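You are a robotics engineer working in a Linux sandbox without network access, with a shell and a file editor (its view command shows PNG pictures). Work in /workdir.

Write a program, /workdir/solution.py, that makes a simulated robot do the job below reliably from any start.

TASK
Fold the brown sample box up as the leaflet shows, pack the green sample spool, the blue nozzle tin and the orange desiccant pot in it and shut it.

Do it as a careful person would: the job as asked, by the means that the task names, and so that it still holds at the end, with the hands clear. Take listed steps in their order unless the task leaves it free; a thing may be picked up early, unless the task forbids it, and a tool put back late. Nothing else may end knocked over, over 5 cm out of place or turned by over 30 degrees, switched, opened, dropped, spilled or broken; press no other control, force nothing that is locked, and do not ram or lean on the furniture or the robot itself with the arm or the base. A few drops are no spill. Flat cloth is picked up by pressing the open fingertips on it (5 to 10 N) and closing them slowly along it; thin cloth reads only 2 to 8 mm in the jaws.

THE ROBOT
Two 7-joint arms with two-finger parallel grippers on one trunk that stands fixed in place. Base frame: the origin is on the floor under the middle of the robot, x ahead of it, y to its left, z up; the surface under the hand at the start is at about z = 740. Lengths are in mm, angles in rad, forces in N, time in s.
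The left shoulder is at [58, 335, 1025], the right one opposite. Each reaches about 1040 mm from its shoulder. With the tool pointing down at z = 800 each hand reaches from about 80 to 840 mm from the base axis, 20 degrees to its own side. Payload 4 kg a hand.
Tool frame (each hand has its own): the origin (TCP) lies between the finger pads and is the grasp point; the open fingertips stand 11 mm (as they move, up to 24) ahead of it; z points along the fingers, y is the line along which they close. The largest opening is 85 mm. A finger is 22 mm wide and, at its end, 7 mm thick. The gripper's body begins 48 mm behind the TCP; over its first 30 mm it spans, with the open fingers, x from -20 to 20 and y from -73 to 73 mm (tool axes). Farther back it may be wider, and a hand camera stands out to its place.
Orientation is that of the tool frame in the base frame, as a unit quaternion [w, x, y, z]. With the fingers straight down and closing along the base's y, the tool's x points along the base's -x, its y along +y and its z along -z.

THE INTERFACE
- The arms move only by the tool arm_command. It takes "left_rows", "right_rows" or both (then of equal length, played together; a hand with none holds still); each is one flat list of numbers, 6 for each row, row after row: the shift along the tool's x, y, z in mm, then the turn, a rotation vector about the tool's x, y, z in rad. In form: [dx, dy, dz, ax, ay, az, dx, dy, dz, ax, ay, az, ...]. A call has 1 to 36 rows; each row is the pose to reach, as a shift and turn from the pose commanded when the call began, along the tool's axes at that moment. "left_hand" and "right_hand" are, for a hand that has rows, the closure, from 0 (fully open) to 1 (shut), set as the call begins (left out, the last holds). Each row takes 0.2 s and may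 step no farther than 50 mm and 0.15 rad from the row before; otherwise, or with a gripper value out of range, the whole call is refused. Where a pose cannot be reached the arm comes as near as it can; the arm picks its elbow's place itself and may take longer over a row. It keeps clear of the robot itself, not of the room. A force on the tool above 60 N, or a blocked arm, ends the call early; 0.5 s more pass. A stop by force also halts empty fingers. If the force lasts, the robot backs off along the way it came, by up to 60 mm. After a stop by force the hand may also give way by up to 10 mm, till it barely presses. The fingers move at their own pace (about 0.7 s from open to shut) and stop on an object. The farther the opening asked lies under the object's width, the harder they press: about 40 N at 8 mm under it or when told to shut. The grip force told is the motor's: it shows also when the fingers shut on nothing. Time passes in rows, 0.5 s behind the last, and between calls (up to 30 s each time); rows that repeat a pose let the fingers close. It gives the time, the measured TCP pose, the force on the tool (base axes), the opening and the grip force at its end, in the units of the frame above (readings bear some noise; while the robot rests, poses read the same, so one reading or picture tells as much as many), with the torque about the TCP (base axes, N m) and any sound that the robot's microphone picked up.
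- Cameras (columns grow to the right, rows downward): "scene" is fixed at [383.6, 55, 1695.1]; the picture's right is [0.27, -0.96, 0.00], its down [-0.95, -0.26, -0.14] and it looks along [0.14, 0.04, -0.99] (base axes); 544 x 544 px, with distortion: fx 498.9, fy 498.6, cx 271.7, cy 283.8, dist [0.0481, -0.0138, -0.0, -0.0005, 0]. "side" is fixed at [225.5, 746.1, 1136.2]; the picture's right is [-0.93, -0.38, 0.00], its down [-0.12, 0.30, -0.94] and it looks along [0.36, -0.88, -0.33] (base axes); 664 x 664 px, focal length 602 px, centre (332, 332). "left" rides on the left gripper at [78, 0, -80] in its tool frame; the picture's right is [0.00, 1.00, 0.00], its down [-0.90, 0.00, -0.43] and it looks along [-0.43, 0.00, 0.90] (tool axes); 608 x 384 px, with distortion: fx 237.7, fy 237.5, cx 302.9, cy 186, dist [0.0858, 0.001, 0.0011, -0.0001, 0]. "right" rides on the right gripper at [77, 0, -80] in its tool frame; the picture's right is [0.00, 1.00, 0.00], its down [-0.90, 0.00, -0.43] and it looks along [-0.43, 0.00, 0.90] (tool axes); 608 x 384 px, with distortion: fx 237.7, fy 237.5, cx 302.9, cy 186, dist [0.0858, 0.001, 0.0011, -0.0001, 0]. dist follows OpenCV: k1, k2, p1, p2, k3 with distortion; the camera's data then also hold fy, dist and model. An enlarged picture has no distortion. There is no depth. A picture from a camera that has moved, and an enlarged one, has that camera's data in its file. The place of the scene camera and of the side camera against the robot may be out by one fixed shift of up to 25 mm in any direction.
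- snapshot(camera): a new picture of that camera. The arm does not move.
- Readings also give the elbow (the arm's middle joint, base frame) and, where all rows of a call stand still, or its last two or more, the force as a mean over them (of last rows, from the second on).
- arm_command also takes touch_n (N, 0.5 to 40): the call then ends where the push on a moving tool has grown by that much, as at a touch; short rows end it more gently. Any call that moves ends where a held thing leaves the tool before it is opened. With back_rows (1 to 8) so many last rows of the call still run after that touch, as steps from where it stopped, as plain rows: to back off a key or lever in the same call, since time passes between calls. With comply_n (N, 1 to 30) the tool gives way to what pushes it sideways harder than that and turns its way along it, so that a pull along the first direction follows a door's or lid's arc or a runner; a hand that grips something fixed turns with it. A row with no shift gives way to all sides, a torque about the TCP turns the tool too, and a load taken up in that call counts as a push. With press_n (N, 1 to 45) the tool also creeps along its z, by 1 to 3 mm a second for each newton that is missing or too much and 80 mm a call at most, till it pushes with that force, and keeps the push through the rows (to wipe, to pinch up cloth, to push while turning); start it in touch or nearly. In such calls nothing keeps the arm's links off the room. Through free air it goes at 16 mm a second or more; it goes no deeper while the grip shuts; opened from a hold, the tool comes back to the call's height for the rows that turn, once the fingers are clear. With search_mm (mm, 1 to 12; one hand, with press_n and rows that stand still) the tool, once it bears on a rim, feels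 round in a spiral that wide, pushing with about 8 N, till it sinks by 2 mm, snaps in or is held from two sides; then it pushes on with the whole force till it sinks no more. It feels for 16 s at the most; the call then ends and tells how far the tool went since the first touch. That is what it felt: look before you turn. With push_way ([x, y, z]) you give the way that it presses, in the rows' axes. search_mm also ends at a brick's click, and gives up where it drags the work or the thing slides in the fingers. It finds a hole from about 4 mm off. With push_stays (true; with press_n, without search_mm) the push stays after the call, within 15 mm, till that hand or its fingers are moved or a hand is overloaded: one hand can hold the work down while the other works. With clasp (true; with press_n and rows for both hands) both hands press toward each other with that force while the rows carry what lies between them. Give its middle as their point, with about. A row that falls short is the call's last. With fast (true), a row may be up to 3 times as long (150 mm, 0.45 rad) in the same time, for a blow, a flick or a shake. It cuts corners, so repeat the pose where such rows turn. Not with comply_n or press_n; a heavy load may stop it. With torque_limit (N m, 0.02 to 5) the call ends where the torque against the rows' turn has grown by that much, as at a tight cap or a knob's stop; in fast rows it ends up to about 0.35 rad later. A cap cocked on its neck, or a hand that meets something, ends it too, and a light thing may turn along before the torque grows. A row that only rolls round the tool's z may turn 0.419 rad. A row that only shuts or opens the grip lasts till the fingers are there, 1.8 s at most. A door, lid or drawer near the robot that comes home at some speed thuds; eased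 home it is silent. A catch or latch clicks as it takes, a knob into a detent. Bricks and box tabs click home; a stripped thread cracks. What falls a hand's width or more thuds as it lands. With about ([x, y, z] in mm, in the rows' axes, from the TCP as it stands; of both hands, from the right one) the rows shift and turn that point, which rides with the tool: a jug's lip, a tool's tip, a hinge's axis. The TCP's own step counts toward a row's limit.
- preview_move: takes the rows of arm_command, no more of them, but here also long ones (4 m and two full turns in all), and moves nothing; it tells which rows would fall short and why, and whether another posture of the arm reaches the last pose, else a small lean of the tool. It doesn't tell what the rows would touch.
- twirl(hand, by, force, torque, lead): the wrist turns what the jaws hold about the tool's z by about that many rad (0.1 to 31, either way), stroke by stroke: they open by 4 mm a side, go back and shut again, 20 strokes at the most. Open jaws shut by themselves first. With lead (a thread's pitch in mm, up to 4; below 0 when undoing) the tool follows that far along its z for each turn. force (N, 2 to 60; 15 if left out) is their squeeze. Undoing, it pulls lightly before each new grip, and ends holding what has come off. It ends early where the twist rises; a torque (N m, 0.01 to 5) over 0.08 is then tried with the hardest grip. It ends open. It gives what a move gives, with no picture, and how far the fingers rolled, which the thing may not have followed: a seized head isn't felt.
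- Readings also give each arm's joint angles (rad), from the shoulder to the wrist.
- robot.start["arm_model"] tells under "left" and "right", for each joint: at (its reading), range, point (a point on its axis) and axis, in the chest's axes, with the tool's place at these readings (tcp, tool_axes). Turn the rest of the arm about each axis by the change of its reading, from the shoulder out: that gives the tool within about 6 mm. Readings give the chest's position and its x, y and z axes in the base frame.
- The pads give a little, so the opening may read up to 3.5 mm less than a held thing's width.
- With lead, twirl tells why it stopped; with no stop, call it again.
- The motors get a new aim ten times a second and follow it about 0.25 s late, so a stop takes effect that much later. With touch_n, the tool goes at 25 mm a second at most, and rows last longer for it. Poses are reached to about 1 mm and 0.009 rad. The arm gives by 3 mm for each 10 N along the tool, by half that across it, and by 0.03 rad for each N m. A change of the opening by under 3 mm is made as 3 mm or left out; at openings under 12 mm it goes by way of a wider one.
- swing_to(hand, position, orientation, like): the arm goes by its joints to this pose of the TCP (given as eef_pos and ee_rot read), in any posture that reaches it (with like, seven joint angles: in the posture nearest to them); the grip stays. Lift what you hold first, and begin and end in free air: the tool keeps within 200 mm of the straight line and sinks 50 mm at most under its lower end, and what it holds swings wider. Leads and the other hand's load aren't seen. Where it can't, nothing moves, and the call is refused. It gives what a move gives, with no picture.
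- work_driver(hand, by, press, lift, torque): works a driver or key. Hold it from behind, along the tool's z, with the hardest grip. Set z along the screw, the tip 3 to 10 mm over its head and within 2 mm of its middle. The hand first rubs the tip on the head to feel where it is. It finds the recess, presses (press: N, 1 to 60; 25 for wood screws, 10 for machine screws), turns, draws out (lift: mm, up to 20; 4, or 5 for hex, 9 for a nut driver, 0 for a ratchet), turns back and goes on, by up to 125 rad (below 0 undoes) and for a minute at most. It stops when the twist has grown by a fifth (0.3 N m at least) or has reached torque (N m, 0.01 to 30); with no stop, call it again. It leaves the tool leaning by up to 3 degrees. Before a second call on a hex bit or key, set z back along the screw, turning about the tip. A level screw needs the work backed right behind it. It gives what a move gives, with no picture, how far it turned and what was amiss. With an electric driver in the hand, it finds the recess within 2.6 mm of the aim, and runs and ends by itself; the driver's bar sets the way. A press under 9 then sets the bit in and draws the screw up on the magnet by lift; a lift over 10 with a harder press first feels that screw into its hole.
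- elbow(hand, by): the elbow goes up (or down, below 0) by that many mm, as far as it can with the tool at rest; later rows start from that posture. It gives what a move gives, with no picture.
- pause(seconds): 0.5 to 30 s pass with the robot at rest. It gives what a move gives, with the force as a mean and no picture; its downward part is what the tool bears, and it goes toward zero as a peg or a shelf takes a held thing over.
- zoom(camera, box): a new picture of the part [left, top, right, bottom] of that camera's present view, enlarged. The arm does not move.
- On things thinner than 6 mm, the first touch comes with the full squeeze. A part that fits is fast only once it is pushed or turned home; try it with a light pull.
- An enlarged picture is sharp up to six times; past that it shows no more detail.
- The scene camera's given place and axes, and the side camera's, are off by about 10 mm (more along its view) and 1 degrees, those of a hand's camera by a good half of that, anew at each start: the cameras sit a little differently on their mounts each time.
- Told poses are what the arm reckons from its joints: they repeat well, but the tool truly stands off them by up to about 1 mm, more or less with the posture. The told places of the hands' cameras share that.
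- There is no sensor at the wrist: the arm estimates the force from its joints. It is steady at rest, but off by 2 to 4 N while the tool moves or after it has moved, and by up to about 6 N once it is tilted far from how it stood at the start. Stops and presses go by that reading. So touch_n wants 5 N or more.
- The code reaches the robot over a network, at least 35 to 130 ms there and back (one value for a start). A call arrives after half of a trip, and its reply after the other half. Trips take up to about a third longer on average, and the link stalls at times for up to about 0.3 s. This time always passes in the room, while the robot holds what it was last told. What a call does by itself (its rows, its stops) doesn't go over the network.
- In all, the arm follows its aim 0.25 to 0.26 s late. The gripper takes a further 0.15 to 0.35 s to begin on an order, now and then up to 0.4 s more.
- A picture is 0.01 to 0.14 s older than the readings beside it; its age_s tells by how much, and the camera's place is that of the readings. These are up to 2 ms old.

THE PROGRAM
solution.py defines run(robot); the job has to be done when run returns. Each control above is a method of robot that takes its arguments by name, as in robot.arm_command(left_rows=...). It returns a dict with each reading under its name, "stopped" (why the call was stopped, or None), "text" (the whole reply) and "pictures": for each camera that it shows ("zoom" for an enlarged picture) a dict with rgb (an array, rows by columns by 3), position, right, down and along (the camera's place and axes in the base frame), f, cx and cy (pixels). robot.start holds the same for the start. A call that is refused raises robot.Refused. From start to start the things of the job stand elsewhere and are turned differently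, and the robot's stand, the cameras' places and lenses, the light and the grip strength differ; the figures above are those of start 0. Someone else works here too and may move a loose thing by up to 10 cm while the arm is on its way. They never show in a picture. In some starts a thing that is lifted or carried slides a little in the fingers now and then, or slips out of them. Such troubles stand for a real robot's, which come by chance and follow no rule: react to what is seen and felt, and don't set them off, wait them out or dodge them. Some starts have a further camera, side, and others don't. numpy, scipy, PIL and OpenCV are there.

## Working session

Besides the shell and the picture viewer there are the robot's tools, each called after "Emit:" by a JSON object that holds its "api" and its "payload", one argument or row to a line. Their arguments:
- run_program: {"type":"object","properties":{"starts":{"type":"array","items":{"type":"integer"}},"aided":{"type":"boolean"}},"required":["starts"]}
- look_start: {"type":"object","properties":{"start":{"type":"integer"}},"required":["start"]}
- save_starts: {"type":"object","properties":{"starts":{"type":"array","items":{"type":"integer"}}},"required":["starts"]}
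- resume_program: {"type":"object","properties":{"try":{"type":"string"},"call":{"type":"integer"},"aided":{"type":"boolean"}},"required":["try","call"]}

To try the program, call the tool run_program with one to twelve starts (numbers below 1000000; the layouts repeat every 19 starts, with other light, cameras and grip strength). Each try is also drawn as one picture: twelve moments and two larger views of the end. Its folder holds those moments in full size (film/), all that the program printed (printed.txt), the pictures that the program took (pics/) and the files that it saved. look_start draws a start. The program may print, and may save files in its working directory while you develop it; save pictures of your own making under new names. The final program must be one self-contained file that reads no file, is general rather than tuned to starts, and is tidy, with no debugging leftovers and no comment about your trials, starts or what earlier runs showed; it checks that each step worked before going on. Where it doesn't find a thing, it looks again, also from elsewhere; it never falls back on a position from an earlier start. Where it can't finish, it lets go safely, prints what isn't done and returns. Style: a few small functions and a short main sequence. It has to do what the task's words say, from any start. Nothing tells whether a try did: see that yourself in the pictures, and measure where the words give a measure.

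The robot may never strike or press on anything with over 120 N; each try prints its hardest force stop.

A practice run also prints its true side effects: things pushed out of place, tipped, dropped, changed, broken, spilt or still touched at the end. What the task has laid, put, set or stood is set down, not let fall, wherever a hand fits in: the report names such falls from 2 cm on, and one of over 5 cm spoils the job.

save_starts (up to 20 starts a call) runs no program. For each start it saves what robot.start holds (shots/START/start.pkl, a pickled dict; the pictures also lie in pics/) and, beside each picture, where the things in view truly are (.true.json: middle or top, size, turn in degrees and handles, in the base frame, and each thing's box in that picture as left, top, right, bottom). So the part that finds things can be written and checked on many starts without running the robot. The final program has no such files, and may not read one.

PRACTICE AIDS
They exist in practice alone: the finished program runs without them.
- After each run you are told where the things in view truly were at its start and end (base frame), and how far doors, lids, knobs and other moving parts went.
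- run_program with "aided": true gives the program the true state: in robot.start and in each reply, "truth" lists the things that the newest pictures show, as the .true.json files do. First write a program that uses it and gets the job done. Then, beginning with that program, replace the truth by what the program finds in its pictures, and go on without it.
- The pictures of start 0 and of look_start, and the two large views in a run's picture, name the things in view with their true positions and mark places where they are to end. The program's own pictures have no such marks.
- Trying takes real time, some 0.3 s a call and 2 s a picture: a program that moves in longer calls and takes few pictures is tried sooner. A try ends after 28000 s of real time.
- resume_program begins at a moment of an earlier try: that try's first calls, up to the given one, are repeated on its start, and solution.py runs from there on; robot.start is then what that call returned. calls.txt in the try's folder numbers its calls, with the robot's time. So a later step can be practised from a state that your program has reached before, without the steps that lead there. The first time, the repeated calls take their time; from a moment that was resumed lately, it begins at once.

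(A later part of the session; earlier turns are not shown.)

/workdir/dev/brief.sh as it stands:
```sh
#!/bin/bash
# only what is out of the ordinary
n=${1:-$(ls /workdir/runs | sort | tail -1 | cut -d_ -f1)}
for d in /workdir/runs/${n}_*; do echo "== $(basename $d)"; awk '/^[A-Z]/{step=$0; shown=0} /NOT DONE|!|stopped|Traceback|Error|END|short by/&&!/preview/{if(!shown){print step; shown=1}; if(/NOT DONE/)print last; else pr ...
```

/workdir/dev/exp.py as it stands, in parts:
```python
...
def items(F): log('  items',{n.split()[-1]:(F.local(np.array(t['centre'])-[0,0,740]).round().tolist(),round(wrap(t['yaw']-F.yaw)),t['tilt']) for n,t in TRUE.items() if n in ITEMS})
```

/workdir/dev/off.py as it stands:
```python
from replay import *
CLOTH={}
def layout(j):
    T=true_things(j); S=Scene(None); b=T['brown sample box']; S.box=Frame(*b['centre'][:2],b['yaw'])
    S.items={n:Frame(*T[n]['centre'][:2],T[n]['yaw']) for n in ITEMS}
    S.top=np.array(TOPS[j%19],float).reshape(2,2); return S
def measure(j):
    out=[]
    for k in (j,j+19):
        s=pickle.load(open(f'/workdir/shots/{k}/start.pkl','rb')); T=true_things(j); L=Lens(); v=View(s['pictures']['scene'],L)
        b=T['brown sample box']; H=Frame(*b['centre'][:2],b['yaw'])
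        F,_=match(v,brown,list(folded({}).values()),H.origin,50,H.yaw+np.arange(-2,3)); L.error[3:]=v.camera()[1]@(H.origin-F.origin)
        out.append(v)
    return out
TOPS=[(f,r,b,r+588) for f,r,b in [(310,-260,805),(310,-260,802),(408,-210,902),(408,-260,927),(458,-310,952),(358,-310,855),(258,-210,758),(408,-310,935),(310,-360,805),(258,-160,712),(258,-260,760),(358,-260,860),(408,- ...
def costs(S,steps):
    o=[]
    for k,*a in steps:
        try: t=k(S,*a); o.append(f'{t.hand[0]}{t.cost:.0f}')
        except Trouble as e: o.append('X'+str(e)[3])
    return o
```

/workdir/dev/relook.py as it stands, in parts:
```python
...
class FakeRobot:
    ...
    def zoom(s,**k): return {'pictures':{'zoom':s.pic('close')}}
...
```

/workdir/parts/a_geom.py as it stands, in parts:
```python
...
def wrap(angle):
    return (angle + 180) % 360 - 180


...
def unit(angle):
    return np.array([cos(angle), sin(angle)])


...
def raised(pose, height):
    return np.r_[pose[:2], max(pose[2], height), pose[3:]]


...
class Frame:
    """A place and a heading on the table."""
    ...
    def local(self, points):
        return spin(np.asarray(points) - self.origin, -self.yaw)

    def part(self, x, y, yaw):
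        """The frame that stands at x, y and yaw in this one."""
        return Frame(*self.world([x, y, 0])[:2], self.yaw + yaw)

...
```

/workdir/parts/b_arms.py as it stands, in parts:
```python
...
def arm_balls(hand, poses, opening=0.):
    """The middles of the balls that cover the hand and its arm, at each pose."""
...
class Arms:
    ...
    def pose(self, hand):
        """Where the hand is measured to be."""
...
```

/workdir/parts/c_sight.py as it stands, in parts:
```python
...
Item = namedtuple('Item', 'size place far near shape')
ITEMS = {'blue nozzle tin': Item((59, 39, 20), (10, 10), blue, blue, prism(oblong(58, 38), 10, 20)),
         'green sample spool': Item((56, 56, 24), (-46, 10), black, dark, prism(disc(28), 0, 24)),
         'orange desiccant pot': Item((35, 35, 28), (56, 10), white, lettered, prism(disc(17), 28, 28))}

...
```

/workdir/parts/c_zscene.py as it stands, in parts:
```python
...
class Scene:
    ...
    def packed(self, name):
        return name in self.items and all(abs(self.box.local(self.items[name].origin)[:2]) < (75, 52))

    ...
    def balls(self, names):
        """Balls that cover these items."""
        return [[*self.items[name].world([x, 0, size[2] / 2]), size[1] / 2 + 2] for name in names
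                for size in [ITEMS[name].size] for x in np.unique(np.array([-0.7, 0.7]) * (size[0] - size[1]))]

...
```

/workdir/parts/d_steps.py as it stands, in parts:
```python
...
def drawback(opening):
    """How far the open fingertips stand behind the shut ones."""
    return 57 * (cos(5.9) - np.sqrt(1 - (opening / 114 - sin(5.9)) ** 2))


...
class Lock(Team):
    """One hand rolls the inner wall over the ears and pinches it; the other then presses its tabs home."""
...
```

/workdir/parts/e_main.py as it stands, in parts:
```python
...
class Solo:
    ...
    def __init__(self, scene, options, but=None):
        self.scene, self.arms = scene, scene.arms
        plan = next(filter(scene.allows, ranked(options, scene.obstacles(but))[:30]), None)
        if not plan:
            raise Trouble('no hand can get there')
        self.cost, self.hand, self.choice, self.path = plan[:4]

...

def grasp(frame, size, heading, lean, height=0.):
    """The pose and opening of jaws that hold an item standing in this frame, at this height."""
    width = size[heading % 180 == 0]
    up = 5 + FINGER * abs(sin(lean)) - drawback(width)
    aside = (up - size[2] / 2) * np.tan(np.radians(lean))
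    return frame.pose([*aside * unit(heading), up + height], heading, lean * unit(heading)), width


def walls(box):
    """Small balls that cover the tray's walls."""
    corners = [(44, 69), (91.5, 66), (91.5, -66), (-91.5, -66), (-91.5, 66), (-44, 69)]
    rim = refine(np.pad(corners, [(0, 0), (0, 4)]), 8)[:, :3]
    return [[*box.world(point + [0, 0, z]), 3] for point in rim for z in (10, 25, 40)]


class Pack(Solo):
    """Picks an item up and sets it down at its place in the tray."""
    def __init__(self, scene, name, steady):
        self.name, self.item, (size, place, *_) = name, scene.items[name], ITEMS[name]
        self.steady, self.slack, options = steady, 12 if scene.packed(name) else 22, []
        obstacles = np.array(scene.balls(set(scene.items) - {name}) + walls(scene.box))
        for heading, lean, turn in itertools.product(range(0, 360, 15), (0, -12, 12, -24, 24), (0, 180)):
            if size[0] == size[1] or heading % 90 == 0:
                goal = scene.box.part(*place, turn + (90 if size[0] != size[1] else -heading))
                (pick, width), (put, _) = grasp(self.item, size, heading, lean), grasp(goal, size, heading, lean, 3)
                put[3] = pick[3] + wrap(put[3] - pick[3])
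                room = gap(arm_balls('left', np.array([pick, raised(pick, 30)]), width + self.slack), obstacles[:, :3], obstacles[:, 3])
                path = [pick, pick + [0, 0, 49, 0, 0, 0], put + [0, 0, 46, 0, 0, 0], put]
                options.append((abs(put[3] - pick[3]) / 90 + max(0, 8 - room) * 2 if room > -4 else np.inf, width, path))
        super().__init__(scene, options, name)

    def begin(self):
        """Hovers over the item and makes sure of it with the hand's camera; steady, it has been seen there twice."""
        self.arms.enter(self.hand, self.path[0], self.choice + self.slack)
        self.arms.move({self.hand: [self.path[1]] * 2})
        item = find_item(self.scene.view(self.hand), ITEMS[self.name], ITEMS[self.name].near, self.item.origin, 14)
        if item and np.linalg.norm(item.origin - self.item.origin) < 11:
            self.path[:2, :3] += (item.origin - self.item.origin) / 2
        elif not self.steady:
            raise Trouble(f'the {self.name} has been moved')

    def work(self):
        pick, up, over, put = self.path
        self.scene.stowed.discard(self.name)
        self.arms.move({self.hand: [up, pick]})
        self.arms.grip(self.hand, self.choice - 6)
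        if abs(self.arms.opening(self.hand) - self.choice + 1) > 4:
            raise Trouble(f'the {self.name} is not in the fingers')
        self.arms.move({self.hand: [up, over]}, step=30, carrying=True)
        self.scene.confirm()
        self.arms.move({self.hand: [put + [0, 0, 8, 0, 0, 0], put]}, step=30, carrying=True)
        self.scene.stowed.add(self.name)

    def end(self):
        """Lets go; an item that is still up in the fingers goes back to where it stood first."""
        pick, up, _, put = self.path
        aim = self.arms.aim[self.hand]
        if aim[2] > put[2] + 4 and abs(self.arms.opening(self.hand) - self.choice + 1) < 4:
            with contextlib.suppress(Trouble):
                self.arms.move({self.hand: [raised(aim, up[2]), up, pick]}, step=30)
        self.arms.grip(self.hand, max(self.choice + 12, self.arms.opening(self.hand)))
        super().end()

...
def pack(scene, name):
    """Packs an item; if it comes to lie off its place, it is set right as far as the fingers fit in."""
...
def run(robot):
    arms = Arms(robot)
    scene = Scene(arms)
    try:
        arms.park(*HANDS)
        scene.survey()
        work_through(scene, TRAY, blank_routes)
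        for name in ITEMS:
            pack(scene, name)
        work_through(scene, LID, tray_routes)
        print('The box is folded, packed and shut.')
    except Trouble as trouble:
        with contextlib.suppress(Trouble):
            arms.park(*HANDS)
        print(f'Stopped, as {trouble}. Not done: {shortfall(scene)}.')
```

Emit:
{"api": "run_program", "payload": {
  "starts": [47,51,53,54,45,48],
  "aided": true
}}

```text
start 47: the program ran to its end; ended at 683 s after 359 calls; force stops 0; side effects: none; picture: runs/108_start47/film.png
truly, at the start (base frame, mm): brown sample box middle [507.0, 125.0, 741.0], turned -20.0 degrees; green sample spool middle [349.0, 320.0, 752.0], turned -43.0 degrees; brown sample box inside top [507.0, 127.0, 743.0], turned -20.0 degrees; blue nozzle tin middle [317.0, -98.0, 750.0], turned -50.0 degrees; orange desiccant pot middle [389.0, -45.0, 754.0], turned -169.0 degrees; brown sample box left lid wing middle [471.0, 326.0, 741.0], turned to 0.0 degrees (shut 90.0, open 0.0); brown sample box lid flap middle [594.0, 364.0, 741.0], turned to 0.0 degrees (shut 90.0, open 0.0); brown sample box lid middle [567.0, 289.0, 741.0], turned to 0.0 degrees (shut 90.0, open 0.0); brown sample box left back ear middle [432.0, 247.0, 741.0], turned to 0.0 degrees (shut 90.0, open 0.0); brown sample box back wall middle [538.0, 209.0, 741.0], turned to -0.0 degrees (shut 90.0, open 0.0); brown sample box right lid wing middle [664.0, 256.0, 741.0], turned to 0.0 degrees (shut 90.0, open 0.0); brown sample box inner wall middle [460.0, -4.0, 741.0], turned to 0.0 degrees (shut 90.0, open 0.0); brown sample box wall top middle [468.0, 18.0, 741.0], turned to -0.0 degrees (shut 90.0, open 0.0); brown sample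 box left front ear middle [370.0, 77.0, 741.0], turned to -0.0 degrees (shut 90.0, open 0.0); brown sample box front wall middle [476.0, 41.0, 741.0], turned to -0.0 degrees (shut 90.0, open 0.0); brown sample box right back ear middle [642.0, 170.0, 741.0], turned to 0.0 degrees (shut 90.0, open 0.0)
truly, at the end (base frame, mm): brown sample box middle [440.0, -17.0, 741.0], turned 0.0 degrees; green sample spool middle [391.0, -5.0, 755.0], turned -29.0 degrees; brown sample box inside top [440.0, -15.0, 743.0], turned 0.0 degrees; blue nozzle tin middle [450.0, -7.0, 753.0], turned -91.0 degrees; orange desiccant pot middle [496.0, -7.0, 757.0], turned -155.0 degrees; planet carrier middle [569.0, -446.0, 758.0], turned -81.0 degrees; ring gear middle [529.0, -572.0, 754.0], turned -108.0 degrees; yellow cloth middle [513.0, 629.0, 758.0], its own corners [[441.0, 699.0, 743.0], [511.0, 622.0, 743.0], [638.0, 584.0, 743.0], [444.0, 616.0, 743.0]], 25% lying open; brown sample box left front ear middle [374.0, -82.0, 762.0], turned to 89.5 degrees (shut 90.0, open 0.0); brown sample box wall top middle [439.0, -83.0, 782.0], turned to 92.2 degrees (shut 90.0, open 0.0); brown sample box front wall middle [439.0, -86.0, 762.0], turned to 89.3 degrees (shut 90.0, open 0.0); brown sample box inner wall middle [439.0, -79.0, 762.0], turned to 86.8 degrees (shut 90.0, open 0.0); brown sample box lid flap middle [439.0, -74.0, 763.0], turned to 85.1 degrees (shut 90.0, open 0.0); brown sample box right front ear middle [505.0, -83.0, 762.0], turned to 89.5 degrees (shut 90.0, open 0.0); brown sample box left back ear middle [372.0, 50.0, 762.0], turned to 89.3 degrees (shut 90.0, open 0.0); brown sample box back wall middle [440.0, 54.0, 762.0], turned to 87.0 degrees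 (shut 90.0, open 0.0)
truly, parts that move: brown sample box left lid wing turns from 90 (shut) to 0 (open) degrees: 0 at the start, 0 to 158.6 on the way, 93.2 at the end; brown sample box lid flap turns from 90 (shut) to 0 (open) degrees: 0 at the start, 0 to 102.4 on the way, 85.1 at the end; brown sample box lid turns from 90 (shut) to 0 (open) degrees: 0 at the start, -2.3 to 94.3 on the way, 94.3 at the end; brown sample box left back ear turns from 90 (shut) to 0 (open) degrees: 0 at the start, -58.2 to 148.3 on the way, 89.3 at the end; brown sample box back wall turns from 90 (shut) to 0 (open) degrees: -0 at the start, -0.4 to 90.7 on the way, 87 at the end; brown sample box right lid wing turns from 90 (shut) to 0 (open) degrees: 0 at the start, 0 to 161.2 on the way, 90.5 at the end; brown sample box inner wall turns from 90 (shut) to 0 (open) degrees: 0 at the start, 0 to 109.2 on the way, 86.8 at the end; brown sample box wall top turns from 90 (shut) to 0 (open) degrees: -0 at the start, -0 to 95.4 on the way, 92.2 at the end

start 51: the program ran to its end; ended at 729 s after 417 calls; force stops 0; side effects: none; picture: runs/108_start51/film.png
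truly, at the start (base frame, mm): brown sample box middle [610.0, 81.0, 741.0], turned 90.0 degrees; green sample spool middle [614.0, 297.0, 752.0], turned -156.0 degrees; brown sample box inside top [609.0, 81.0, 743.0], turned 90.0 degrees; blue nozzle tin middle [452.0, -97.0, 750.0], turned -45.0 degrees; orange desiccant pot middle [634.0, -102.0, 754.0], turned 87.0 degrees; brown sample box right back ear middle [522.0, 193.0, 741.0], turned to 0.0 degrees (shut 90.0, open 0.0); brown sample box right lid wing middle [434.0, 184.0, 741.0], turned to 0.0 degrees (shut 90.0, open 0.0); brown sample box right side middle [611.0, 193.0, 741.0], turned to 0.0 degrees (shut 90.0, open 0.0); brown sample box left back ear middle [521.0, -31.0, 741.0], turned to 0.0 degrees (shut 90.0, open 0.0); brown sample box back wall middle [521.0, 81.0, 741.0], turned to -0.0 degrees (shut 90.0, open 0.0); brown sample box lid middle [436.0, 82.0, 741.0], turned to -0.0 degrees (shut 90.0, open 0.0); brown sample box left lid wing middle [433.0, -21.0, 741.0], turned to 0.0 degrees (shut 90.0, open 0.0); brown sample box left side middle [610.0, -31.0, 741.0], turned to 0.0 degrees (shut 90.0, open 0.0); brown sample box lid flap middle [356.0, 82.0, 741.0], turned to -0.0 degrees (shut 90.0, open 0.0); brown sample box right front ear middle [702.0, 192.0, 741.0], turned to -0.0 degrees (shut 90.0, open 0.0); brown sample box left front ear middle [701.0, -32.0, 741.0], turned to -0.0 degrees (shut 90.0, open 0.0)
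truly, at the end (base frame, mm): brown sample box middle [489.0, -38.0, 741.0], turned 0.0 degrees; green sample spool middle [443.0, -28.0, 755.0], turned 114.0 degrees; brown sample box inside top [489.0, -36.0, 743.0], turned 0.0 degrees; blue nozzle tin middle [498.0, -29.0, 753.0], turned -90.0 degrees; orange desiccant pot middle [543.0, -28.0, 757.0], turned -2.0 degrees; brown sample box left front ear middle [424.0, -104.0, 762.0], turned to 89.5 degrees (shut 90.0, open 0.0); brown sample box wall top middle [489.0, -104.0, 782.0], turned to 92.2 degrees (shut 90.0, open 0.0); ring gear middle [629.0, -572.0, 754.0], turned -108.0 degrees; brown sample box front wall middle [489.0, -107.0, 762.0], turned to 89.3 degrees (shut 90.0, open 0.0); brown sample box inner wall middle [489.0, -100.0, 762.0], turned to 86.8 degrees (shut 90.0, open 0.0); brown sample box lid flap middle [489.0, -95.0, 763.0], turned to 84.8 degrees (shut 90.0, open 0.0); planet carrier middle [669.0, -446.0, 758.0], turned -81.0 degrees; yellow cloth middle [612.0, 629.0, 758.0], its own corners [[541.0, 700.0, 743.0], [611.0, 622.0, 743.0], [737.0, 584.0, 743.0], [544.0, 616.0, 743.0]], 25% lying open; brown sample box right front ear middle [555.0, -103.0, 762.0], turned to 89.5 degrees (shut 90.0, open 0.0); brown sample box left side middle [398.0, -38.0, 762.0], turned to 89.8 degrees (shut 90.0, open 0.0); brown sample box left lid wing middle [402.0, -33.0, 765.0], turned to 88.9 degrees (shut 90.0, open 0.0)
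truly, parts that move: brown sample box right back ear turns from 90 (shut) to 0 (open) degrees: 0 at the start, -53.8 to 145.1 on the way, 89.3 at the end; brown sample box right lid wing turns from 90 (shut) to 0 (open) degrees: 0 at the start, 0 to 161.4 on the way, 94.7 at the end; brown sample box right side turns from 90 (shut) to 0 (open) degrees: 0 at the start, 0 to 153.1 on the way, 89.9 at the end; brown sample box left back ear turns from 90 (shut) to 0 (open) degrees: 0 at the start, -58.5 to 152.1 on the way, 89.3 at the end; brown sample box back wall turns from 90 (shut) to 0 (open) degrees: -0 at the start, -0.3 to 90.7 on the way, 86.8 at the end; brown sample box lid turns from 90 (shut) to 0 (open) degrees: -0 at the start, -10.8 to 94.5 on the way, 94.5 at the end; brown sample box left lid wing turns from 90 (shut) to 0 (open) degrees: 0 at the start, -0.1 to 153.2 on the way, 88.9 at the end; brown sample box left side turns from 90 (shut) to 0 (open) degrees: 0 at the start, 0 to 154.4 on the way, 89.8 at the end

start 53: the program ran to its end; ended at 640 s after 327 calls; force stops 0; side effects: none; picture: runs/108_start53/film.png
truly, at the start (base frame, mm): brown sample box middle [565.0, 90.0, 741.0], turned -135.0 degrees; green sample spool middle [474.0, 269.0, 752.0], turned 9.0 degrees; brown sample box inside top [566.0, 89.0, 743.0], turned -135.0 degrees; blue nozzle tin middle [711.0, -202.0, 750.0], turned 46.0 degrees; orange desiccant pot middle [520.0, -159.0, 754.0], turned 2.0 degrees; brown sample box right lid wing middle [618.0, -108.0, 741.0], turned to 0.0 degrees (shut 90.0, open 0.0); brown sample box right back ear middle [549.0, -52.0, 741.0], turned to 0.0 degrees (shut 90.0, open 0.0); brown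 sample box inner wall middle [468.0, 187.0, 741.0], turned to 0.0 degrees (shut 90.0, open 0.0); brown sample box wall top middle [485.0, 170.0, 741.0], turned to -0.0 degrees (shut 90.0, open 0.0); brown sample box right side middle [486.0, 11.0, 741.0], turned to 0.0 degrees (shut 90.0, open 0.0); brown sample box left front ear middle [580.0, 233.0, 741.0], turned to -0.0 degrees (shut 90.0, open 0.0); brown sample box front wall middle [502.0, 153.0, 741.0], turned to -0.0 degrees (shut 90.0, open 0.0); brown sample box lid middle [688.0, -34.0, 741.0], turned to 0.0 degrees (shut 90.0, open 0.0); brown sample box back wall middle [629.0, 26.0, 741.0], turned to -0.0 degrees (shut 90.0, open 0.0); brown sample box lid flap middle [745.0, -90.0, 741.0], turned to 0.0 degrees (shut 90.0, open 0.0); brown sample box left side middle [645.0, 169.0, 741.0], turned to 0.0 degrees (shut 90.0, open 0.0)
truly, at the end (base frame, mm): brown sample box middle [489.0, -49.0, 741.0], turned 1.0 degrees; green sample spool middle [449.0, -39.0, 755.0], turned 143.0 degrees; brown sample box inside top [489.0, -48.0, 743.0], turned 1.0 degrees; blue nozzle tin middle [500.0, -38.0, 753.0], turned -89.0 degrees; orange desiccant pot middle [550.0, -39.0, 757.0], turned 136.0 degrees; brown sample box left front ear middle [424.0, -116.0, 762.0], turned to 89.5 degrees (shut 90.0, open 0.0); brown sample box wall top middle [490.0, -115.0, 782.0], turned to 92.8 degrees (shut 90.0, open 0.0); brown sample box front wall middle [490.0, -119.0, 762.0], turned to 89.3 degrees (shut 90.0, open 0.0); brown sample box inner wall middle [490.0, -112.0, 762.0], turned to 86.2 degrees (shut 90.0, open 0.0); brown sample box lid flap middle [490.0, -107.0, 764.0], turned to 85.5 degrees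 (shut 90.0, open 0.0); yellow cloth middle [663.0, 529.0, 758.0], its own corners [[591.0, 599.0, 743.0], [661.0, 522.0, 743.0], [788.0, 484.0, 743.0], [594.0, 516.0, 743.0]], 25% lying open; brown sample box left side middle [398.0, -51.0, 762.0], turned to 90.3 degrees (shut 90.0, open 0.0); brown sample box right front ear middle [556.0, -114.0, 762.0], turned to 89.5 degrees (shut 90.0, open 0.0); brown sample box left lid wing middle [402.0, -46.0, 766.0], turned to 89.3 degrees (shut 90.0, open 0.0); brown sample box lid middle [489.0, -42.0, 782.0], turned to 93.9 degrees (shut 90.0, open 0.0); brown sample box left back ear middle [420.0, 16.0, 762.0], turned to 89.3 degrees (shut 90.0, open 0.0)
truly, parts that move: brown sample box right lid wing turns from 90 (shut) to 0 (open) degrees: 0 at the start, 0 to 160.4 on the way, 94.2 at the end; brown sample box right back ear turns from 90 (shut) to 0 (open) degrees: 0 at the start, -53.2 to 146.6 on the way, 89.3 at the end; brown sample box inner wall turns from 90 (shut) to 0 (open) degrees: 0 at the start, 0 to 99 on the way, 86.2 at the end; brown sample box wall top turns from 90 (shut) to 0 (open) degrees: -0 at the start, -0 to 98.2 on the way, 92.8 at the end; brown sample box right side turns from 90 (shut) to 0 (open) degrees: 0 at the start, 0 to 152.9 on the way, 89.9 at the end; brown sample box left front ear turns from 90 (shut) to 0 (open) degrees: -0 at the start, -48 to 142.6 on the way, 89.5 at the end; brown sample box front wall turns from 90 (shut) to 0 (open) degrees: -0 at the start, -0 to 90.8 on the way, 89.3 at the end; brown sample box lid turns from 90 (shut) to 0 (open) degrees: 0 at the start, -10.2 to 93.9 on the way, 93.9 at the end

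start 54: the program ran to its end; ended at 670 s after 386 calls; force stops 0; side effects: none; picture: runs/108_start54/film.png
truly, at the start (base frame, mm): brown sample box middle [452.0, -24.0, 741.0], turned 71.0 degrees; green sample spool middle [558.0, 200.0, 752.0], turned -115.0 degrees; brown sample box inside top [450.0, -23.0, 743.0], turned 71.0 degrees; blue nozzle tin middle [317.0, -205.0, 750.0], turned -99.0 degrees; orange desiccant pot middle [594.0, -218.0, 754.0], turned -19.0 degrees; brown sample box left front ear middle [501.0, -160.0, 741.0], turned to -0.0 degrees (shut 90.0, open 0.0); brown sample box right back ear middle [405.0, 112.0, 741.0], turned to 0.0 degrees (shut 90.0, open 0.0); brown sample box right side middle [489.0, 82.0, 741.0], turned to 0.0 degrees (shut 90.0, open 0.0); brown sample box left side middle [415.0, -129.0, 741.0], turned to 0.0 degrees (shut 90.0, open 0.0); brown sample box right lid wing middle [319.0, 132.0, 741.0], turned to 0.0 degrees (shut 90.0, open 0.0); brown sample box back wall middle [367.0, 6.0, 741.0], turned to -0.0 degrees (shut 90.0, open 0.0); brown sample box right front ear middle [575.0, 52.0, 741.0], turned to -0.0 degrees (shut 90.0, open 0.0); brown sample box wall top middle [559.0, -61.0, 741.0], turned to -0.0 degrees (shut 90.0, open 0.0); brown sample box front wall middle [537.0, -53.0, 741.0], turned to -0.0 degrees (shut 90.0, open 0.0); brown sample box inner wall middle [581.0, -69.0, 741.0], turned to -0.0 degrees (shut 90.0, open 0.0); brown sample box lid middle [288.0, 34.0, 741.0], turned to -0.0 degrees (shut 90.0, open 0.0)
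truly, at the end (base frame, mm): brown sample box middle [461.0, -44.0, 741.0], turned -1.0 degrees; green sample spool middle [416.0, -34.0, 755.0], turned 170.0 degrees; brown sample box inside top [461.0, -42.0, 743.0], turned -1.0 degrees; blue nozzle tin middle [470.0, -32.0, 753.0], turned -91.0 degrees; orange desiccant pot middle [516.0, -34.0, 757.0], turned -95.0 degrees; yellow cloth middle [512.0, 529.0, 758.0], its own corners [[441.0, 600.0, 743.0], [511.0, 522.0, 743.0], [637.0, 484.0, 743.0], [444.0, 516.0, 743.0]], 25% lying open; planet carrier middle [569.0, -546.0, 758.0], turned -81.0 degrees; brown sample box left front ear middle [394.0, -109.0, 762.0], turned to 89.5 degrees (shut 90.0, open 0.0); brown sample box wall top middle [460.0, -110.0, 783.0], turned to 89.7 degrees (shut 90.0, open 0.0); brown sample box front wall middle [460.0, -113.0, 762.0], turned to 89.3 degrees (shut 90.0, open 0.0); brown sample box inner wall middle [460.0, -106.0, 762.0], turned to 89.3 degrees (shut 90.0, open 0.0); brown sample box lid flap middle [460.0, -102.0, 765.0], turned to 85.7 degrees (shut 90.0, open 0.0); ring gear middle [529.0, -672.0, 754.0], turned -108.0 degrees; brown sample box right front ear middle [526.0, -111.0, 762.0], turned to 89.5 degrees (shut 90.0, open 0.0); brown sample box left side middle [369.0, -43.0, 762.0], turned to 90.0 degrees (shut 90.0, open 0.0); brown sample box left lid wing middle [373.0, -38.0, 766.0], turned to 89.3 degrees (shut 90.0, open 0.0)
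truly, parts that move: brown sample box left front ear turns from 90 (shut) to 0 (open) degrees: -0 at the start, -57.4 to 151.3 on the way, 89.5 at the end; brown sample box right back ear turns from 90 (shut) to 0 (open) degrees: 0 at the start, -55.2 to 143.9 on the way, 89.3 at the end; brown sample box right side turns from 90 (shut) to 0 (open) degrees: 0 at the start, 0 to 153.5 on the way, 90.1 at the end; brown sample box left side turns from 90 (shut) to 0 (open) degrees: 0 at the start, 0 to 154.1 on the way, 90 at the end; brown sample box right lid wing turns from 90 (shut) to 0 (open) degrees: 0 at the start, 0 to 163.2 on the way, 95.8 at the end; brown sample box back wall turns from 90 (shut) to 0 (open) degrees: -0 at the start, -0.3 to 90.7 on the way, 86.9 at the end; brown sample box right front ear turns from 90 (shut) to 0 (open) degrees: -0 at the start, -55.3 to 143.1 on the way, 89.5 at the end; brown sample box wall top turns from 90 (shut) to 0 (open) degrees: -0 at the start, -0 to 98.3 on the way, 89.7 at the end

start 45: the program ran to its end; ended at 667 s after 332 calls; force stops 0; side effects: none; picture: runs/108_start45/film.png
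truly, at the start (base frame, mm): brown sample box middle [601.0, -5.0, 741.0], turned -81.0 degrees; green sample spool middle [617.0, 187.0, 752.0], turned 175.0 degrees; brown sample box inside top [603.0, -5.0, 743.0], turned -81.0 degrees; blue nozzle tin middle [484.0, -224.0, 750.0], turned 10.0 degrees; orange desiccant pot middle [632.0, -207.0, 754.0], turned 23.0 degrees; brown sample box left front ear middle [494.0, 92.0, 741.0], turned to -0.0 degrees (shut 90.0, open 0.0); brown sample box left side middle [584.0, 106.0, 741.0], turned to 0.0 degrees (shut 90.0, open 0.0); brown sample box right front ear middle [528.0, -130.0, 741.0], turned to -0.0 degrees (shut 90.0, open 0.0); brown sample box left back ear middle [673.0, 119.0, 741.0], turned to 0.0 degrees (shut 90.0, open 0.0); brown sample box front wall middle [513.0, -19.0, 741.0], turned to -0.0 degrees (shut 90.0, open 0.0); brown sample box right side middle [618.0, -116.0, 741.0], turned to 0.0 degrees (shut 90.0, open 0.0); brown sample box wall top middle [489.0, -22.0, 741.0], turned to -0.0 degrees (shut 90.0, open 0.0); brown sample box inner wall middle [466.0, -26.0, 741.0], turned to 0.0 degrees (shut 90.0, open 0.0); brown sample box back wall middle [690.0, 8.0, 741.0], turned to -0.0 degrees (shut 90.0, open 0.0); brown sample box left lid wing middle [761.0, 122.0, 741.0], turned to 0.0 degrees (shut 90.0, open 0.0); brown sample box right back ear middle [706.0, -102.0, 741.0], turned to 0.0 degrees (shut 90.0, open 0.0)
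truly, at the end (base frame, mm): brown sample box middle [490.0, -45.0, 741.0], turned 1.0 degrees; green sample spool middle [444.0, -34.0, 755.0], turned -109.0 degrees; brown sample box inside top [490.0, -43.0, 743.0], turned 1.0 degrees; blue nozzle tin middle [501.0, -34.0, 753.0], turned 92.0 degrees; orange desiccant pot middle [549.0, -33.0, 757.0], turned 115.0 degrees; brown sample box left front ear middle [426.0, -112.0, 762.0], turned to 89.5 degrees (shut 90.0, open 0.0); brown sample box wall top middle [492.0, -111.0, 782.0], turned to 91.5 degrees (shut 90.0, open 0.0); brown sample box front wall middle [492.0, -114.0, 762.0], turned to 89.3 degrees (shut 90.0, open 0.0); brown sample box inner wall middle [492.0, -107.0, 762.0], turned to 87.5 degrees (shut 90.0, open 0.0); brown sample box lid flap middle [492.0, -102.0, 764.0], turned to 85.4 degrees (shut 90.0, open 0.0); yellow cloth middle [663.0, 479.0, 758.0], its own corners [[591.0, 549.0, 743.0], [661.0, 472.0, 743.0], [788.0, 434.0, 743.0], [594.0, 466.0, 743.0]], 25% lying open; brown sample box left side middle [399.0, -46.0, 762.0], turned to 90.0 degrees (shut 90.0, open 0.0); brown sample box right front ear middle [558.0, -109.0, 762.0], turned to 89.5 degrees (shut 90.0, open 0.0); brown sample box left lid wing middle [403.0, -42.0, 766.0], turned to 89.5 degrees (shut 90.0, open 0.0); brown sample box lid middle [490.0, -37.0, 781.0], turned to 94.0 degrees (shut 90.0, open 0.0); brown sample box left back ear middle [421.0, 20.0, 762.0], turned to 89.3 degrees (shut 90.0, open 0.0)
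truly, parts that move: brown sample box left front ear turns from 90 (shut) to 0 (open) degrees: -0 at the start, -45.1 to 142.6 on the way, 89.5 at the end; brown sample box left side turns from 90 (shut) to 0 (open) degrees: 0 at the start, 0 to 150.7 on the way, 90 at the end; brown sample box right front ear turns from 90 (shut) to 0 (open) degrees: -0 at the start, -52.4 to 148.3 on the way, 89.5 at the end; brown sample box left back ear turns from 90 (shut) to 0 (open) degrees: 0 at the start, -45.1 to 144 on the way, 89.3 at the end; brown sample box front wall turns from 90 (shut) to 0 (open) degrees: -0 at the start, -0.1 to 90.9 on the way, 89.3 at the end; brown sample box right side turns from 90 (shut) to 0 (open) degrees: 0 at the start, 0 to 152.7 on the way, 89.9 at the end; brown sample box wall top turns from 90 (shut) to 0 (open) degrees: -0 at the start, -0.1 to 98.3 on the way, 91.5 at the end; brown sample box inner wall turns from 90 (shut) to 0 (open) degrees: 0 at the start, 0 to 109.5 on the way, 87.5 at the end

start 48: the program ran to its end; ended at 693 s after 366 calls; force stops 0; side effects: none; picture: runs/108_start48/film.png
truly, at the start (base frame, mm): brown sample box middle [417.0, 4.0, 741.0], turned -88.0 degrees; green sample spool middle [490.0, 235.0, 752.0], turned 70.0 degrees; brown sample box inside top [419.0, 4.0, 743.0], turned -88.0 degrees; blue nozzle tin middle [339.0, -200.0, 750.0], turned 106.0 degrees; orange desiccant pot middle [449.0, -205.0, 754.0], turned -25.0 degrees; brown sample box left back ear middle [502.0, 119.0, 741.0], turned to 0.0 degrees (shut 90.0, open 0.0); brown sample box left lid wing middle [590.0, 112.0, 741.0], turned to 0.0 degrees (shut 90.0, open 0.0); brown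 sample box left side middle [413.0, 116.0, 741.0], turned to 0.0 degrees (shut 90.0, open 0.0); brown sample box back wall middle [507.0, 7.0, 741.0], turned to -0.0 degrees (shut 90.0, open 0.0); brown sample box lid middle [591.0, 10.0, 741.0], turned to -0.0 degrees (shut 90.0, open 0.0); brown sample box lid flap middle [671.0, 13.0, 741.0], turned to 0.0 degrees (shut 90.0, open 0.0); brown sample box right back ear middle [510.0, -105.0, 741.0], turned to 0.0 degrees (shut 90.0, open 0.0); brown sample box left front ear middle [322.0, 113.0, 741.0], turned to -0.0 degrees (shut 90.0, open 0.0); brown sample box right side middle [421.0, -108.0, 741.0], turned to 0.0 degrees (shut 90.0, open 0.0); brown sample box right lid wing middle [597.0, -92.0, 741.0], turned to 0.0 degrees (shut 90.0, open 0.0); brown sample box front wall middle [327.0, 1.0, 741.0], turned to -0.0 degrees (shut 90.0, open 0.0)
truly, at the end (base frame, mm): brown sample box middle [489.0, -44.0, 741.0], turned 0.0 degrees; green sample spool middle [443.0, -33.0, 755.0], turned 160.0 degrees; brown sample box inside top [489.0, -42.0, 743.0], turned 0.0 degrees; blue nozzle tin middle [500.0, -33.0, 753.0], turned -91.0 degrees; orange desiccant pot middle [547.0, -32.0, 757.0], turned 65.0 degrees; yellow cloth middle [512.0, 529.0, 758.0], its own corners [[441.0, 600.0, 743.0], [511.0, 522.0, 743.0], [637.0, 484.0, 743.0], [444.0, 516.0, 743.0]], 25% lying open; brown sample box left front ear middle [423.0, -110.0, 762.0], turned to 89.5 degrees (shut 90.0, open 0.0); brown sample box wall top middle [489.0, -110.0, 782.0], turned to 91.3 degrees (shut 90.0, open 0.0); brown sample box front wall middle [489.0, -113.0, 762.0], turned to 89.3 degrees (shut 90.0, open 0.0); ring gear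 middle [529.0, -672.0, 754.0], turned -108.0 degrees; brown sample box inner wall middle [489.0, -106.0, 762.0], turned to 87.8 degrees (shut 90.0, open 0.0); brown sample box lid flap middle [489.0, -101.0, 765.0], turned to 85.6 degrees (shut 90.0, open 0.0); brown sample box right front ear middle [555.0, -109.0, 762.0], turned to 89.5 degrees (shut 90.0, open 0.0); brown sample box left side middle [397.0, -44.0, 762.0], turned to 90.1 degrees (shut 90.0, open 0.0); brown sample box left lid wing middle [401.0, -40.0, 766.0], turned to 89.3 degrees (shut 90.0, open 0.0); brown sample box lid middle [489.0, -36.0, 782.0], turned to 93.8 degrees (shut 90.0, open 0.0)
truly, parts that move: brown sample box left back ear turns from 90 (shut) to 0 (open) degrees: 0 at the start, -60.6 to 152.4 on the way, 89.3 at the end; brown sample box left lid wing turns from 90 (shut) to 0 (open) degrees: 0 at the start, 0 to 157.9 on the way, 89.3 at the end; brown sample box left side turns from 90 (shut) to 0 (open) degrees: 0 at the start, 0 to 155.1 on the way, 90.1 at the end; brown sample box back wall turns from 90 (shut) to 0 (open) degrees: -0 at the start, -0.5 to 90.7 on the way, 87 at the end; brown sample box lid turns from 90 (shut) to 0 (open) degrees: -0 at the start, -10.9 to 93.8 on the way, 93.8 at the end; brown sample box lid flap turns from 90 (shut) to 0 (open) degrees: 0 at the start, 0 to 102.2 on the way, 85.6 at the end; brown sample box right back ear turns from 90 (shut) to 0 (open) degrees: 0 at the start, -57.1 to 152.6 on the way, 89.3 at the end; brown sample box left front ear turns from 90 (shut) to 0 (open) degrees: -0 at the start, -60.6 to 151.1 on the way, 89.5 at the end
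```

```bash
cd /workdir; dev/brief.sh
```

```text
== 108_start45
Lock  right 20 (35, 90, 10) room 36
   t335 #149 stopped in row 3 (right hand): the held thing left the tool; the comma
Wing  right 13 (0, 0, (0, 12)) room 31
   t481 #237  right hand out of reach, approached as far as the arm can: row 2 (row 2: the arm would meet the other arm; short by 12.0
Wing  left 12 (0, 0, (0, 0)) room 31
   ! #262 swing right [-0.1  0.1  0.1  2.1 -0.   0.9  0.7] t534
Shut  left 44 (0, 0, (0, -10)) room 12
   END top=92 iw=88 bw=44 LLW=90 lid=94@41 RLW=97 flap=85@24
Seat  right 3 
   END top=92 iw=88 bw=44 LLW=90 lid=94@41 RLW=97 flap=85@24
  ! The box is folded, packed and shut.
== 108_start47
Lock  right 20 (35, 90, 10) room 36
   t350 #176 stopped in row 3 (right hand): the held thing left the tool; the comma
   ! #190 swing left [-0.2  0.1  0.1  2.1 -0.   0.9 -2.1] t376
Shut  left 44 (0, 0, (0, -10)) room 12
   END LLW=93 flap=87@28 lid=0@71 bw=87 RLW=90 iw=87 top=92
Seat  right 2 
   END LLW=93 flap=85@23 lid=92@43 bw=87 RLW=90 iw=87 top=92
  ! The box is folded, packed and shut.
== 108_start48
Shut  left 44 (0, 0, (0, -10)) room 12
   END LLW=89 bw=44 lid=93@42 flap=86@26 RLW=97 top=91 iw=88
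Seat  right 3 
   END LLW=89 bw=87 lid=94@42 flap=86@25 RLW=97 top=91 iw=88
  ! The box is folded, packed and shut.
== 108_start51
Lock  left 27 (35, 90, 10) room 36
   t356 #175 stopped in row 4 (left hand): the held thing left the tool; the comman
Wing  left 14 (12, 0, (0, 0)) room 31
  ! Wing: the edge slips off the fingers
  look t505 #299 box [488.7 -38.   -0.4] err [ 0.7 -0.  -0.4] LW=2~0
Shut  left 44 (0, 0, (0, -10)) room 12
   END RLW=95 bw=44 lid=-1@73 LLW=89 flap=87@29 top=92 iw=87
Seat  right 3 
   END RLW=95 bw=44 lid=92@44 LLW=89 flap=85@23 top=92 iw=87
  ! The box is folded, packed and shut.
== 108_start53
Shut  left 44 (0, 0, (0, -10)) room 12
   END RLW=94 iw=86 top=93 lid=93@43 bw=44 flap=86@27 LLW=89
Seat  right 3 
   END RLW=94 iw=86 top=93 lid=94@42 bw=44 flap=86@24 LLW=89
  ! The box is folded, packed and shut.
== 108_start54
Shut  left 44 (0, 0, (0, -10)) room 12
   END RLW=96 bw=43 top=90 iw=89 lid=-1@72 LLW=89 flap=86@27
Seat  right 2 
   END RLW=96 bw=43 top=90 iw=89 lid=93@43 LLW=89 flap=86@25
  ! The box is folded, packed and shut.
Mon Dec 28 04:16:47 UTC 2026
```

```bash
cd /workdir; ls pics | head; ls runs/060_start14/pics | head -30; ls runs/00*/pics 2>/dev/null | grep -c zoom; ls runs | head -12
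```

```text
000_left.json
000_left.png
000_right.json
000_right.png
000_scene.json
000_scene.png
000_side.json
000_side.png
004_scene.json
004_scene.png
005_scene.json
005_scene.png
006_zoom.json
006_zoom.png
007_zoom.json
007_zoom.png
008_zoom.json
008_zoom.png
009_zoom.json
009_zoom.png
010_zoom.json
010_zoom.png
011_zoom.json
011_zoom.png
012_zoom.json
012_zoom.png
52
002_start0
003_start14
004_start0
005_start14
006_start6
007_start6
008_start6
009_start6
010_start6
011_start6
012_start10
013_start10
```

```bash
cd /workdir; python3 - <<'P'
import cv2,glob,numpy as np
fs=sorted(glob.glob('runs/002_start0/pics/*zoom.png'))+sorted(glob.glob('runs/003_start14/pics/*zoom.png'))
print(fs)
cv2.imwrite('/tmp/a.png',np.hstack([cv2.resize(cv2.imread(f),(200,200)) for f in fs[:9]]))
P
```

```text
['runs/002_start0/pics/001_zoom.png', 'runs/002_start0/pics/002_zoom.png', 'runs/002_start0/pics/003_zoom.png', 'runs/002_start0/pics/004_zoom.png', 'runs/002_start0/pics/005_zoom.png', 'runs/003_start14/pics/001_zoom.png', 'runs/003_start14/pics/002_zoom.png', 'runs/003_start14/pics/003_zoom.png', 'runs/003_start14/pics/004_zoom.png', 'runs/003_start14/pics/005_zoom.png', 'runs/003_start14/pics/006_zoom.png', 'runs/003_start14/pics/007_zoom.png', 'runs/003_start14/pics/008_zoom.png', 'runs/003_start14/pics/009_zoom.png', 'runs/003_start14/pics/010_zoom.png']
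```

View /tmp/a.png

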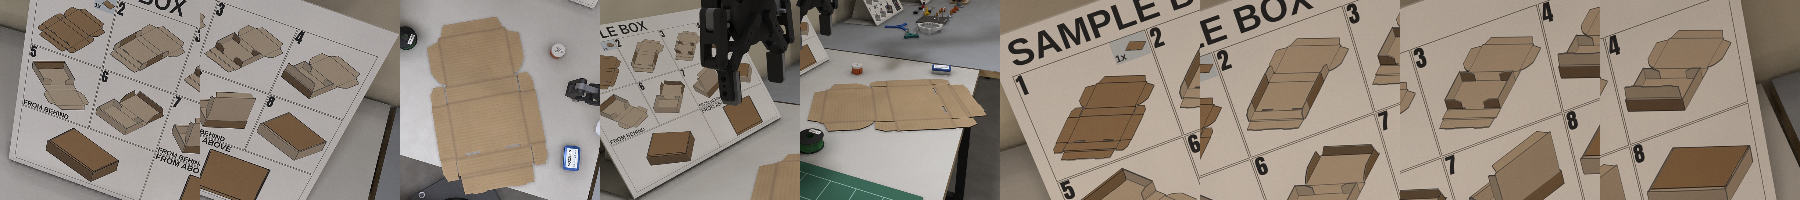

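```bash
cd /workdir; python3 - <<'P'
s=open('parts/e_main.py').read()
a=s.index("def grasp("); b=s.index("def walls(")
s=s[:a]+'''def grasp(frame, size, heading, lean, height=0.):
    """The pose of jaws that hold an item by its length when it stands in this frame, at this height."""
    up = 5 + FINGER * abs(sin(lean)) - drawback(size[0])
    aside = (up - size[2] / 2) * np.tan(np.radians(lean))
    return frame.pose([*aside * unit(heading), up + height], heading, lean * unit(heading))


'''+s[b:]
a=s.index("        self.steady, self.slack, options ="); b=s.index("        super().__init__(scene, options, name)")
s=s[:a]+'''        self.steady, self.width, self.gape = steady, size[0], size[0] + (12 if scene.packed(name) else 22)
        obstacles, options = np.array(scene.balls(set(scene.items) - {name}) + walls(scene.box)), []
        headings = range(0, 360, 15) if size[0] == size[1] else (90, 270)
        for heading, lean, turn in itertools.product(headings, (0, -12, 12, -24, 24), (0, 180)):
            pick, put = grasp(self.item, size, heading, lean), grasp(scene.box.part(*place, turn - heading), size, heading, lean, 3)
            put[3] = pick[3] + wrap(put[3] - pick[3])
            room = gap(arm_balls('left', np.array([pick, raised(pick, 30)]), self.gape), obstacles[:, :3], obstacles[:, 3])
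            if room > -4:
                path = [pick, pick + [0, 0, 49, 0, 0, 0], put + [0, 0, 46, 0, 0, 0], put]
                options.append((abs(put[3] - pick[3]) / 90 + max(0, 8 - room) * 2, None, path))
'''+s[b:]
s=s.replace("self.choice + self.slack","self.gape").replace("self.choice - 6","self.width - 6").replace("- self.choice + 1","- self.width + 1").replace("self.choice + 12","self.width + 12")
s=s.replace("        for name in ITEMS:\n            pack(scene, name)","        for name in (SPOOL, TIN, POT):\n            pack(scene, name)")
open('parts/e_main.py','w').write(s)
s=open('parts/c_sight.py').read()
s=s.replace("ITEMS = {'blue nozzle tin': Item","SPOOL, TIN, POT = 'green sample spool', 'blue nozzle tin', 'orange desiccant pot'\nITEMS = {TIN: Item").replace("'green sample spool': Item","SPOOL: Item").replace("'orange desiccant pot': Item","POT: Item")
open('parts/c_sight.py','w').write(s)
P
cat > /tmp/t.py <<'P'
import sys; sys.path.insert(0,'/workdir/dev')
from off import *
for j in range(19):
    S=layout(j); S.bends={k:v for k,v in Lock.bends.items()}; out=[]
    for n in (SPOOL,TIN,POT):
        try: p=Pack(S,n,0); out.append(f'{p.hand[0]}{p.cost:.0f} lean{np.linalg.norm(p.path[0][4:]):.0f}')
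        except Trouble as e: out.append('X')
        S.items[n]=S.box.part(*ITEMS[n].place,90)
    # moved at random by up to 10 cm
    rng=np.random.default_rng(j); bad=0; tot=0
    for k in range(30):
        S=layout(j); S.items[SPOOL]=S.box.part(*ITEMS[SPOOL].place,90); t=S.items[TIN]
        p=t.origin[:2]+rng.uniform(40,100)*unit(rng.uniform(0,360)); S.items[TIN]=Frame(*p,rng.uniform(0,360))
        l=S.box.local(S.items[TIN].origin)
        if (abs(l[0])<135 and -115<l[1]<300) or np.linalg.norm(p-S.items[POT].origin[:2])<62 or p[0]<S.top[0,0]+30: continue
        tot+=1
        try: Pack(S,TIN,0)
        except Trouble: bad+=1
    print(j,out,bad,tot)
P
python3 /tmp/t.py
```

```text
0 ['l3 lean0', 'r3 lean0', 'r4 lean0'] 0 24
1 ['l3 lean0', 'r4 lean0', 'r3 lean0'] 0 30
2 ['l8 lean12', 'r3 lean0', 'r10 lean12'] 0 25
3 ['l3 lean0', 'r4 lean0', 'r4 lean0'] 0 24
4 ['l3 lean0', 'r4 lean0', 'r9 lean12'] 0 27
5 ['l3 lean0', 'r4 lean0', 'r3 lean0'] 0 18
6 ['l3 lean0', 'l4 lean0', 'r3 lean0'] 1 18
7 ['l3 lean0', 'r4 lean0', 'r3 lean0'] 0 23
8 ['l3 lean0', 'r4 lean0', 'l6 lean0'] 0 27
9 ['l2 lean0', 'l4 lean0', 'l3 lean0'] 0 12
10 ['l3 lean0', 'r3 lean0', 'r3 lean0'] 1 19
11 ['l3 lean0', 'r3 lean0', 'r3 lean0'] 1 23
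12 ['l3 lean0', 'r3 lean0', 'r3 lean0'] 0 25
13 ['l3 lean0', 'l4 lean0', 'l8 lean12'] 0 17
14 ['l3 lean0', 'r4 lean0', 'r3 lean0'] 0 21
15 ['l3 lean0', 'r6 lean0', 'r3 lean0'] 2 19
16 ['l3 lean0', 'r3 lean0', 'r3 lean0'] 1 15
17 ['l3 lean0', 'l4 lean0', 'r7 lean12'] 0 21
18 ['l3 lean0', 'l4 lean0', 'r3 lean0'] 0 21
```

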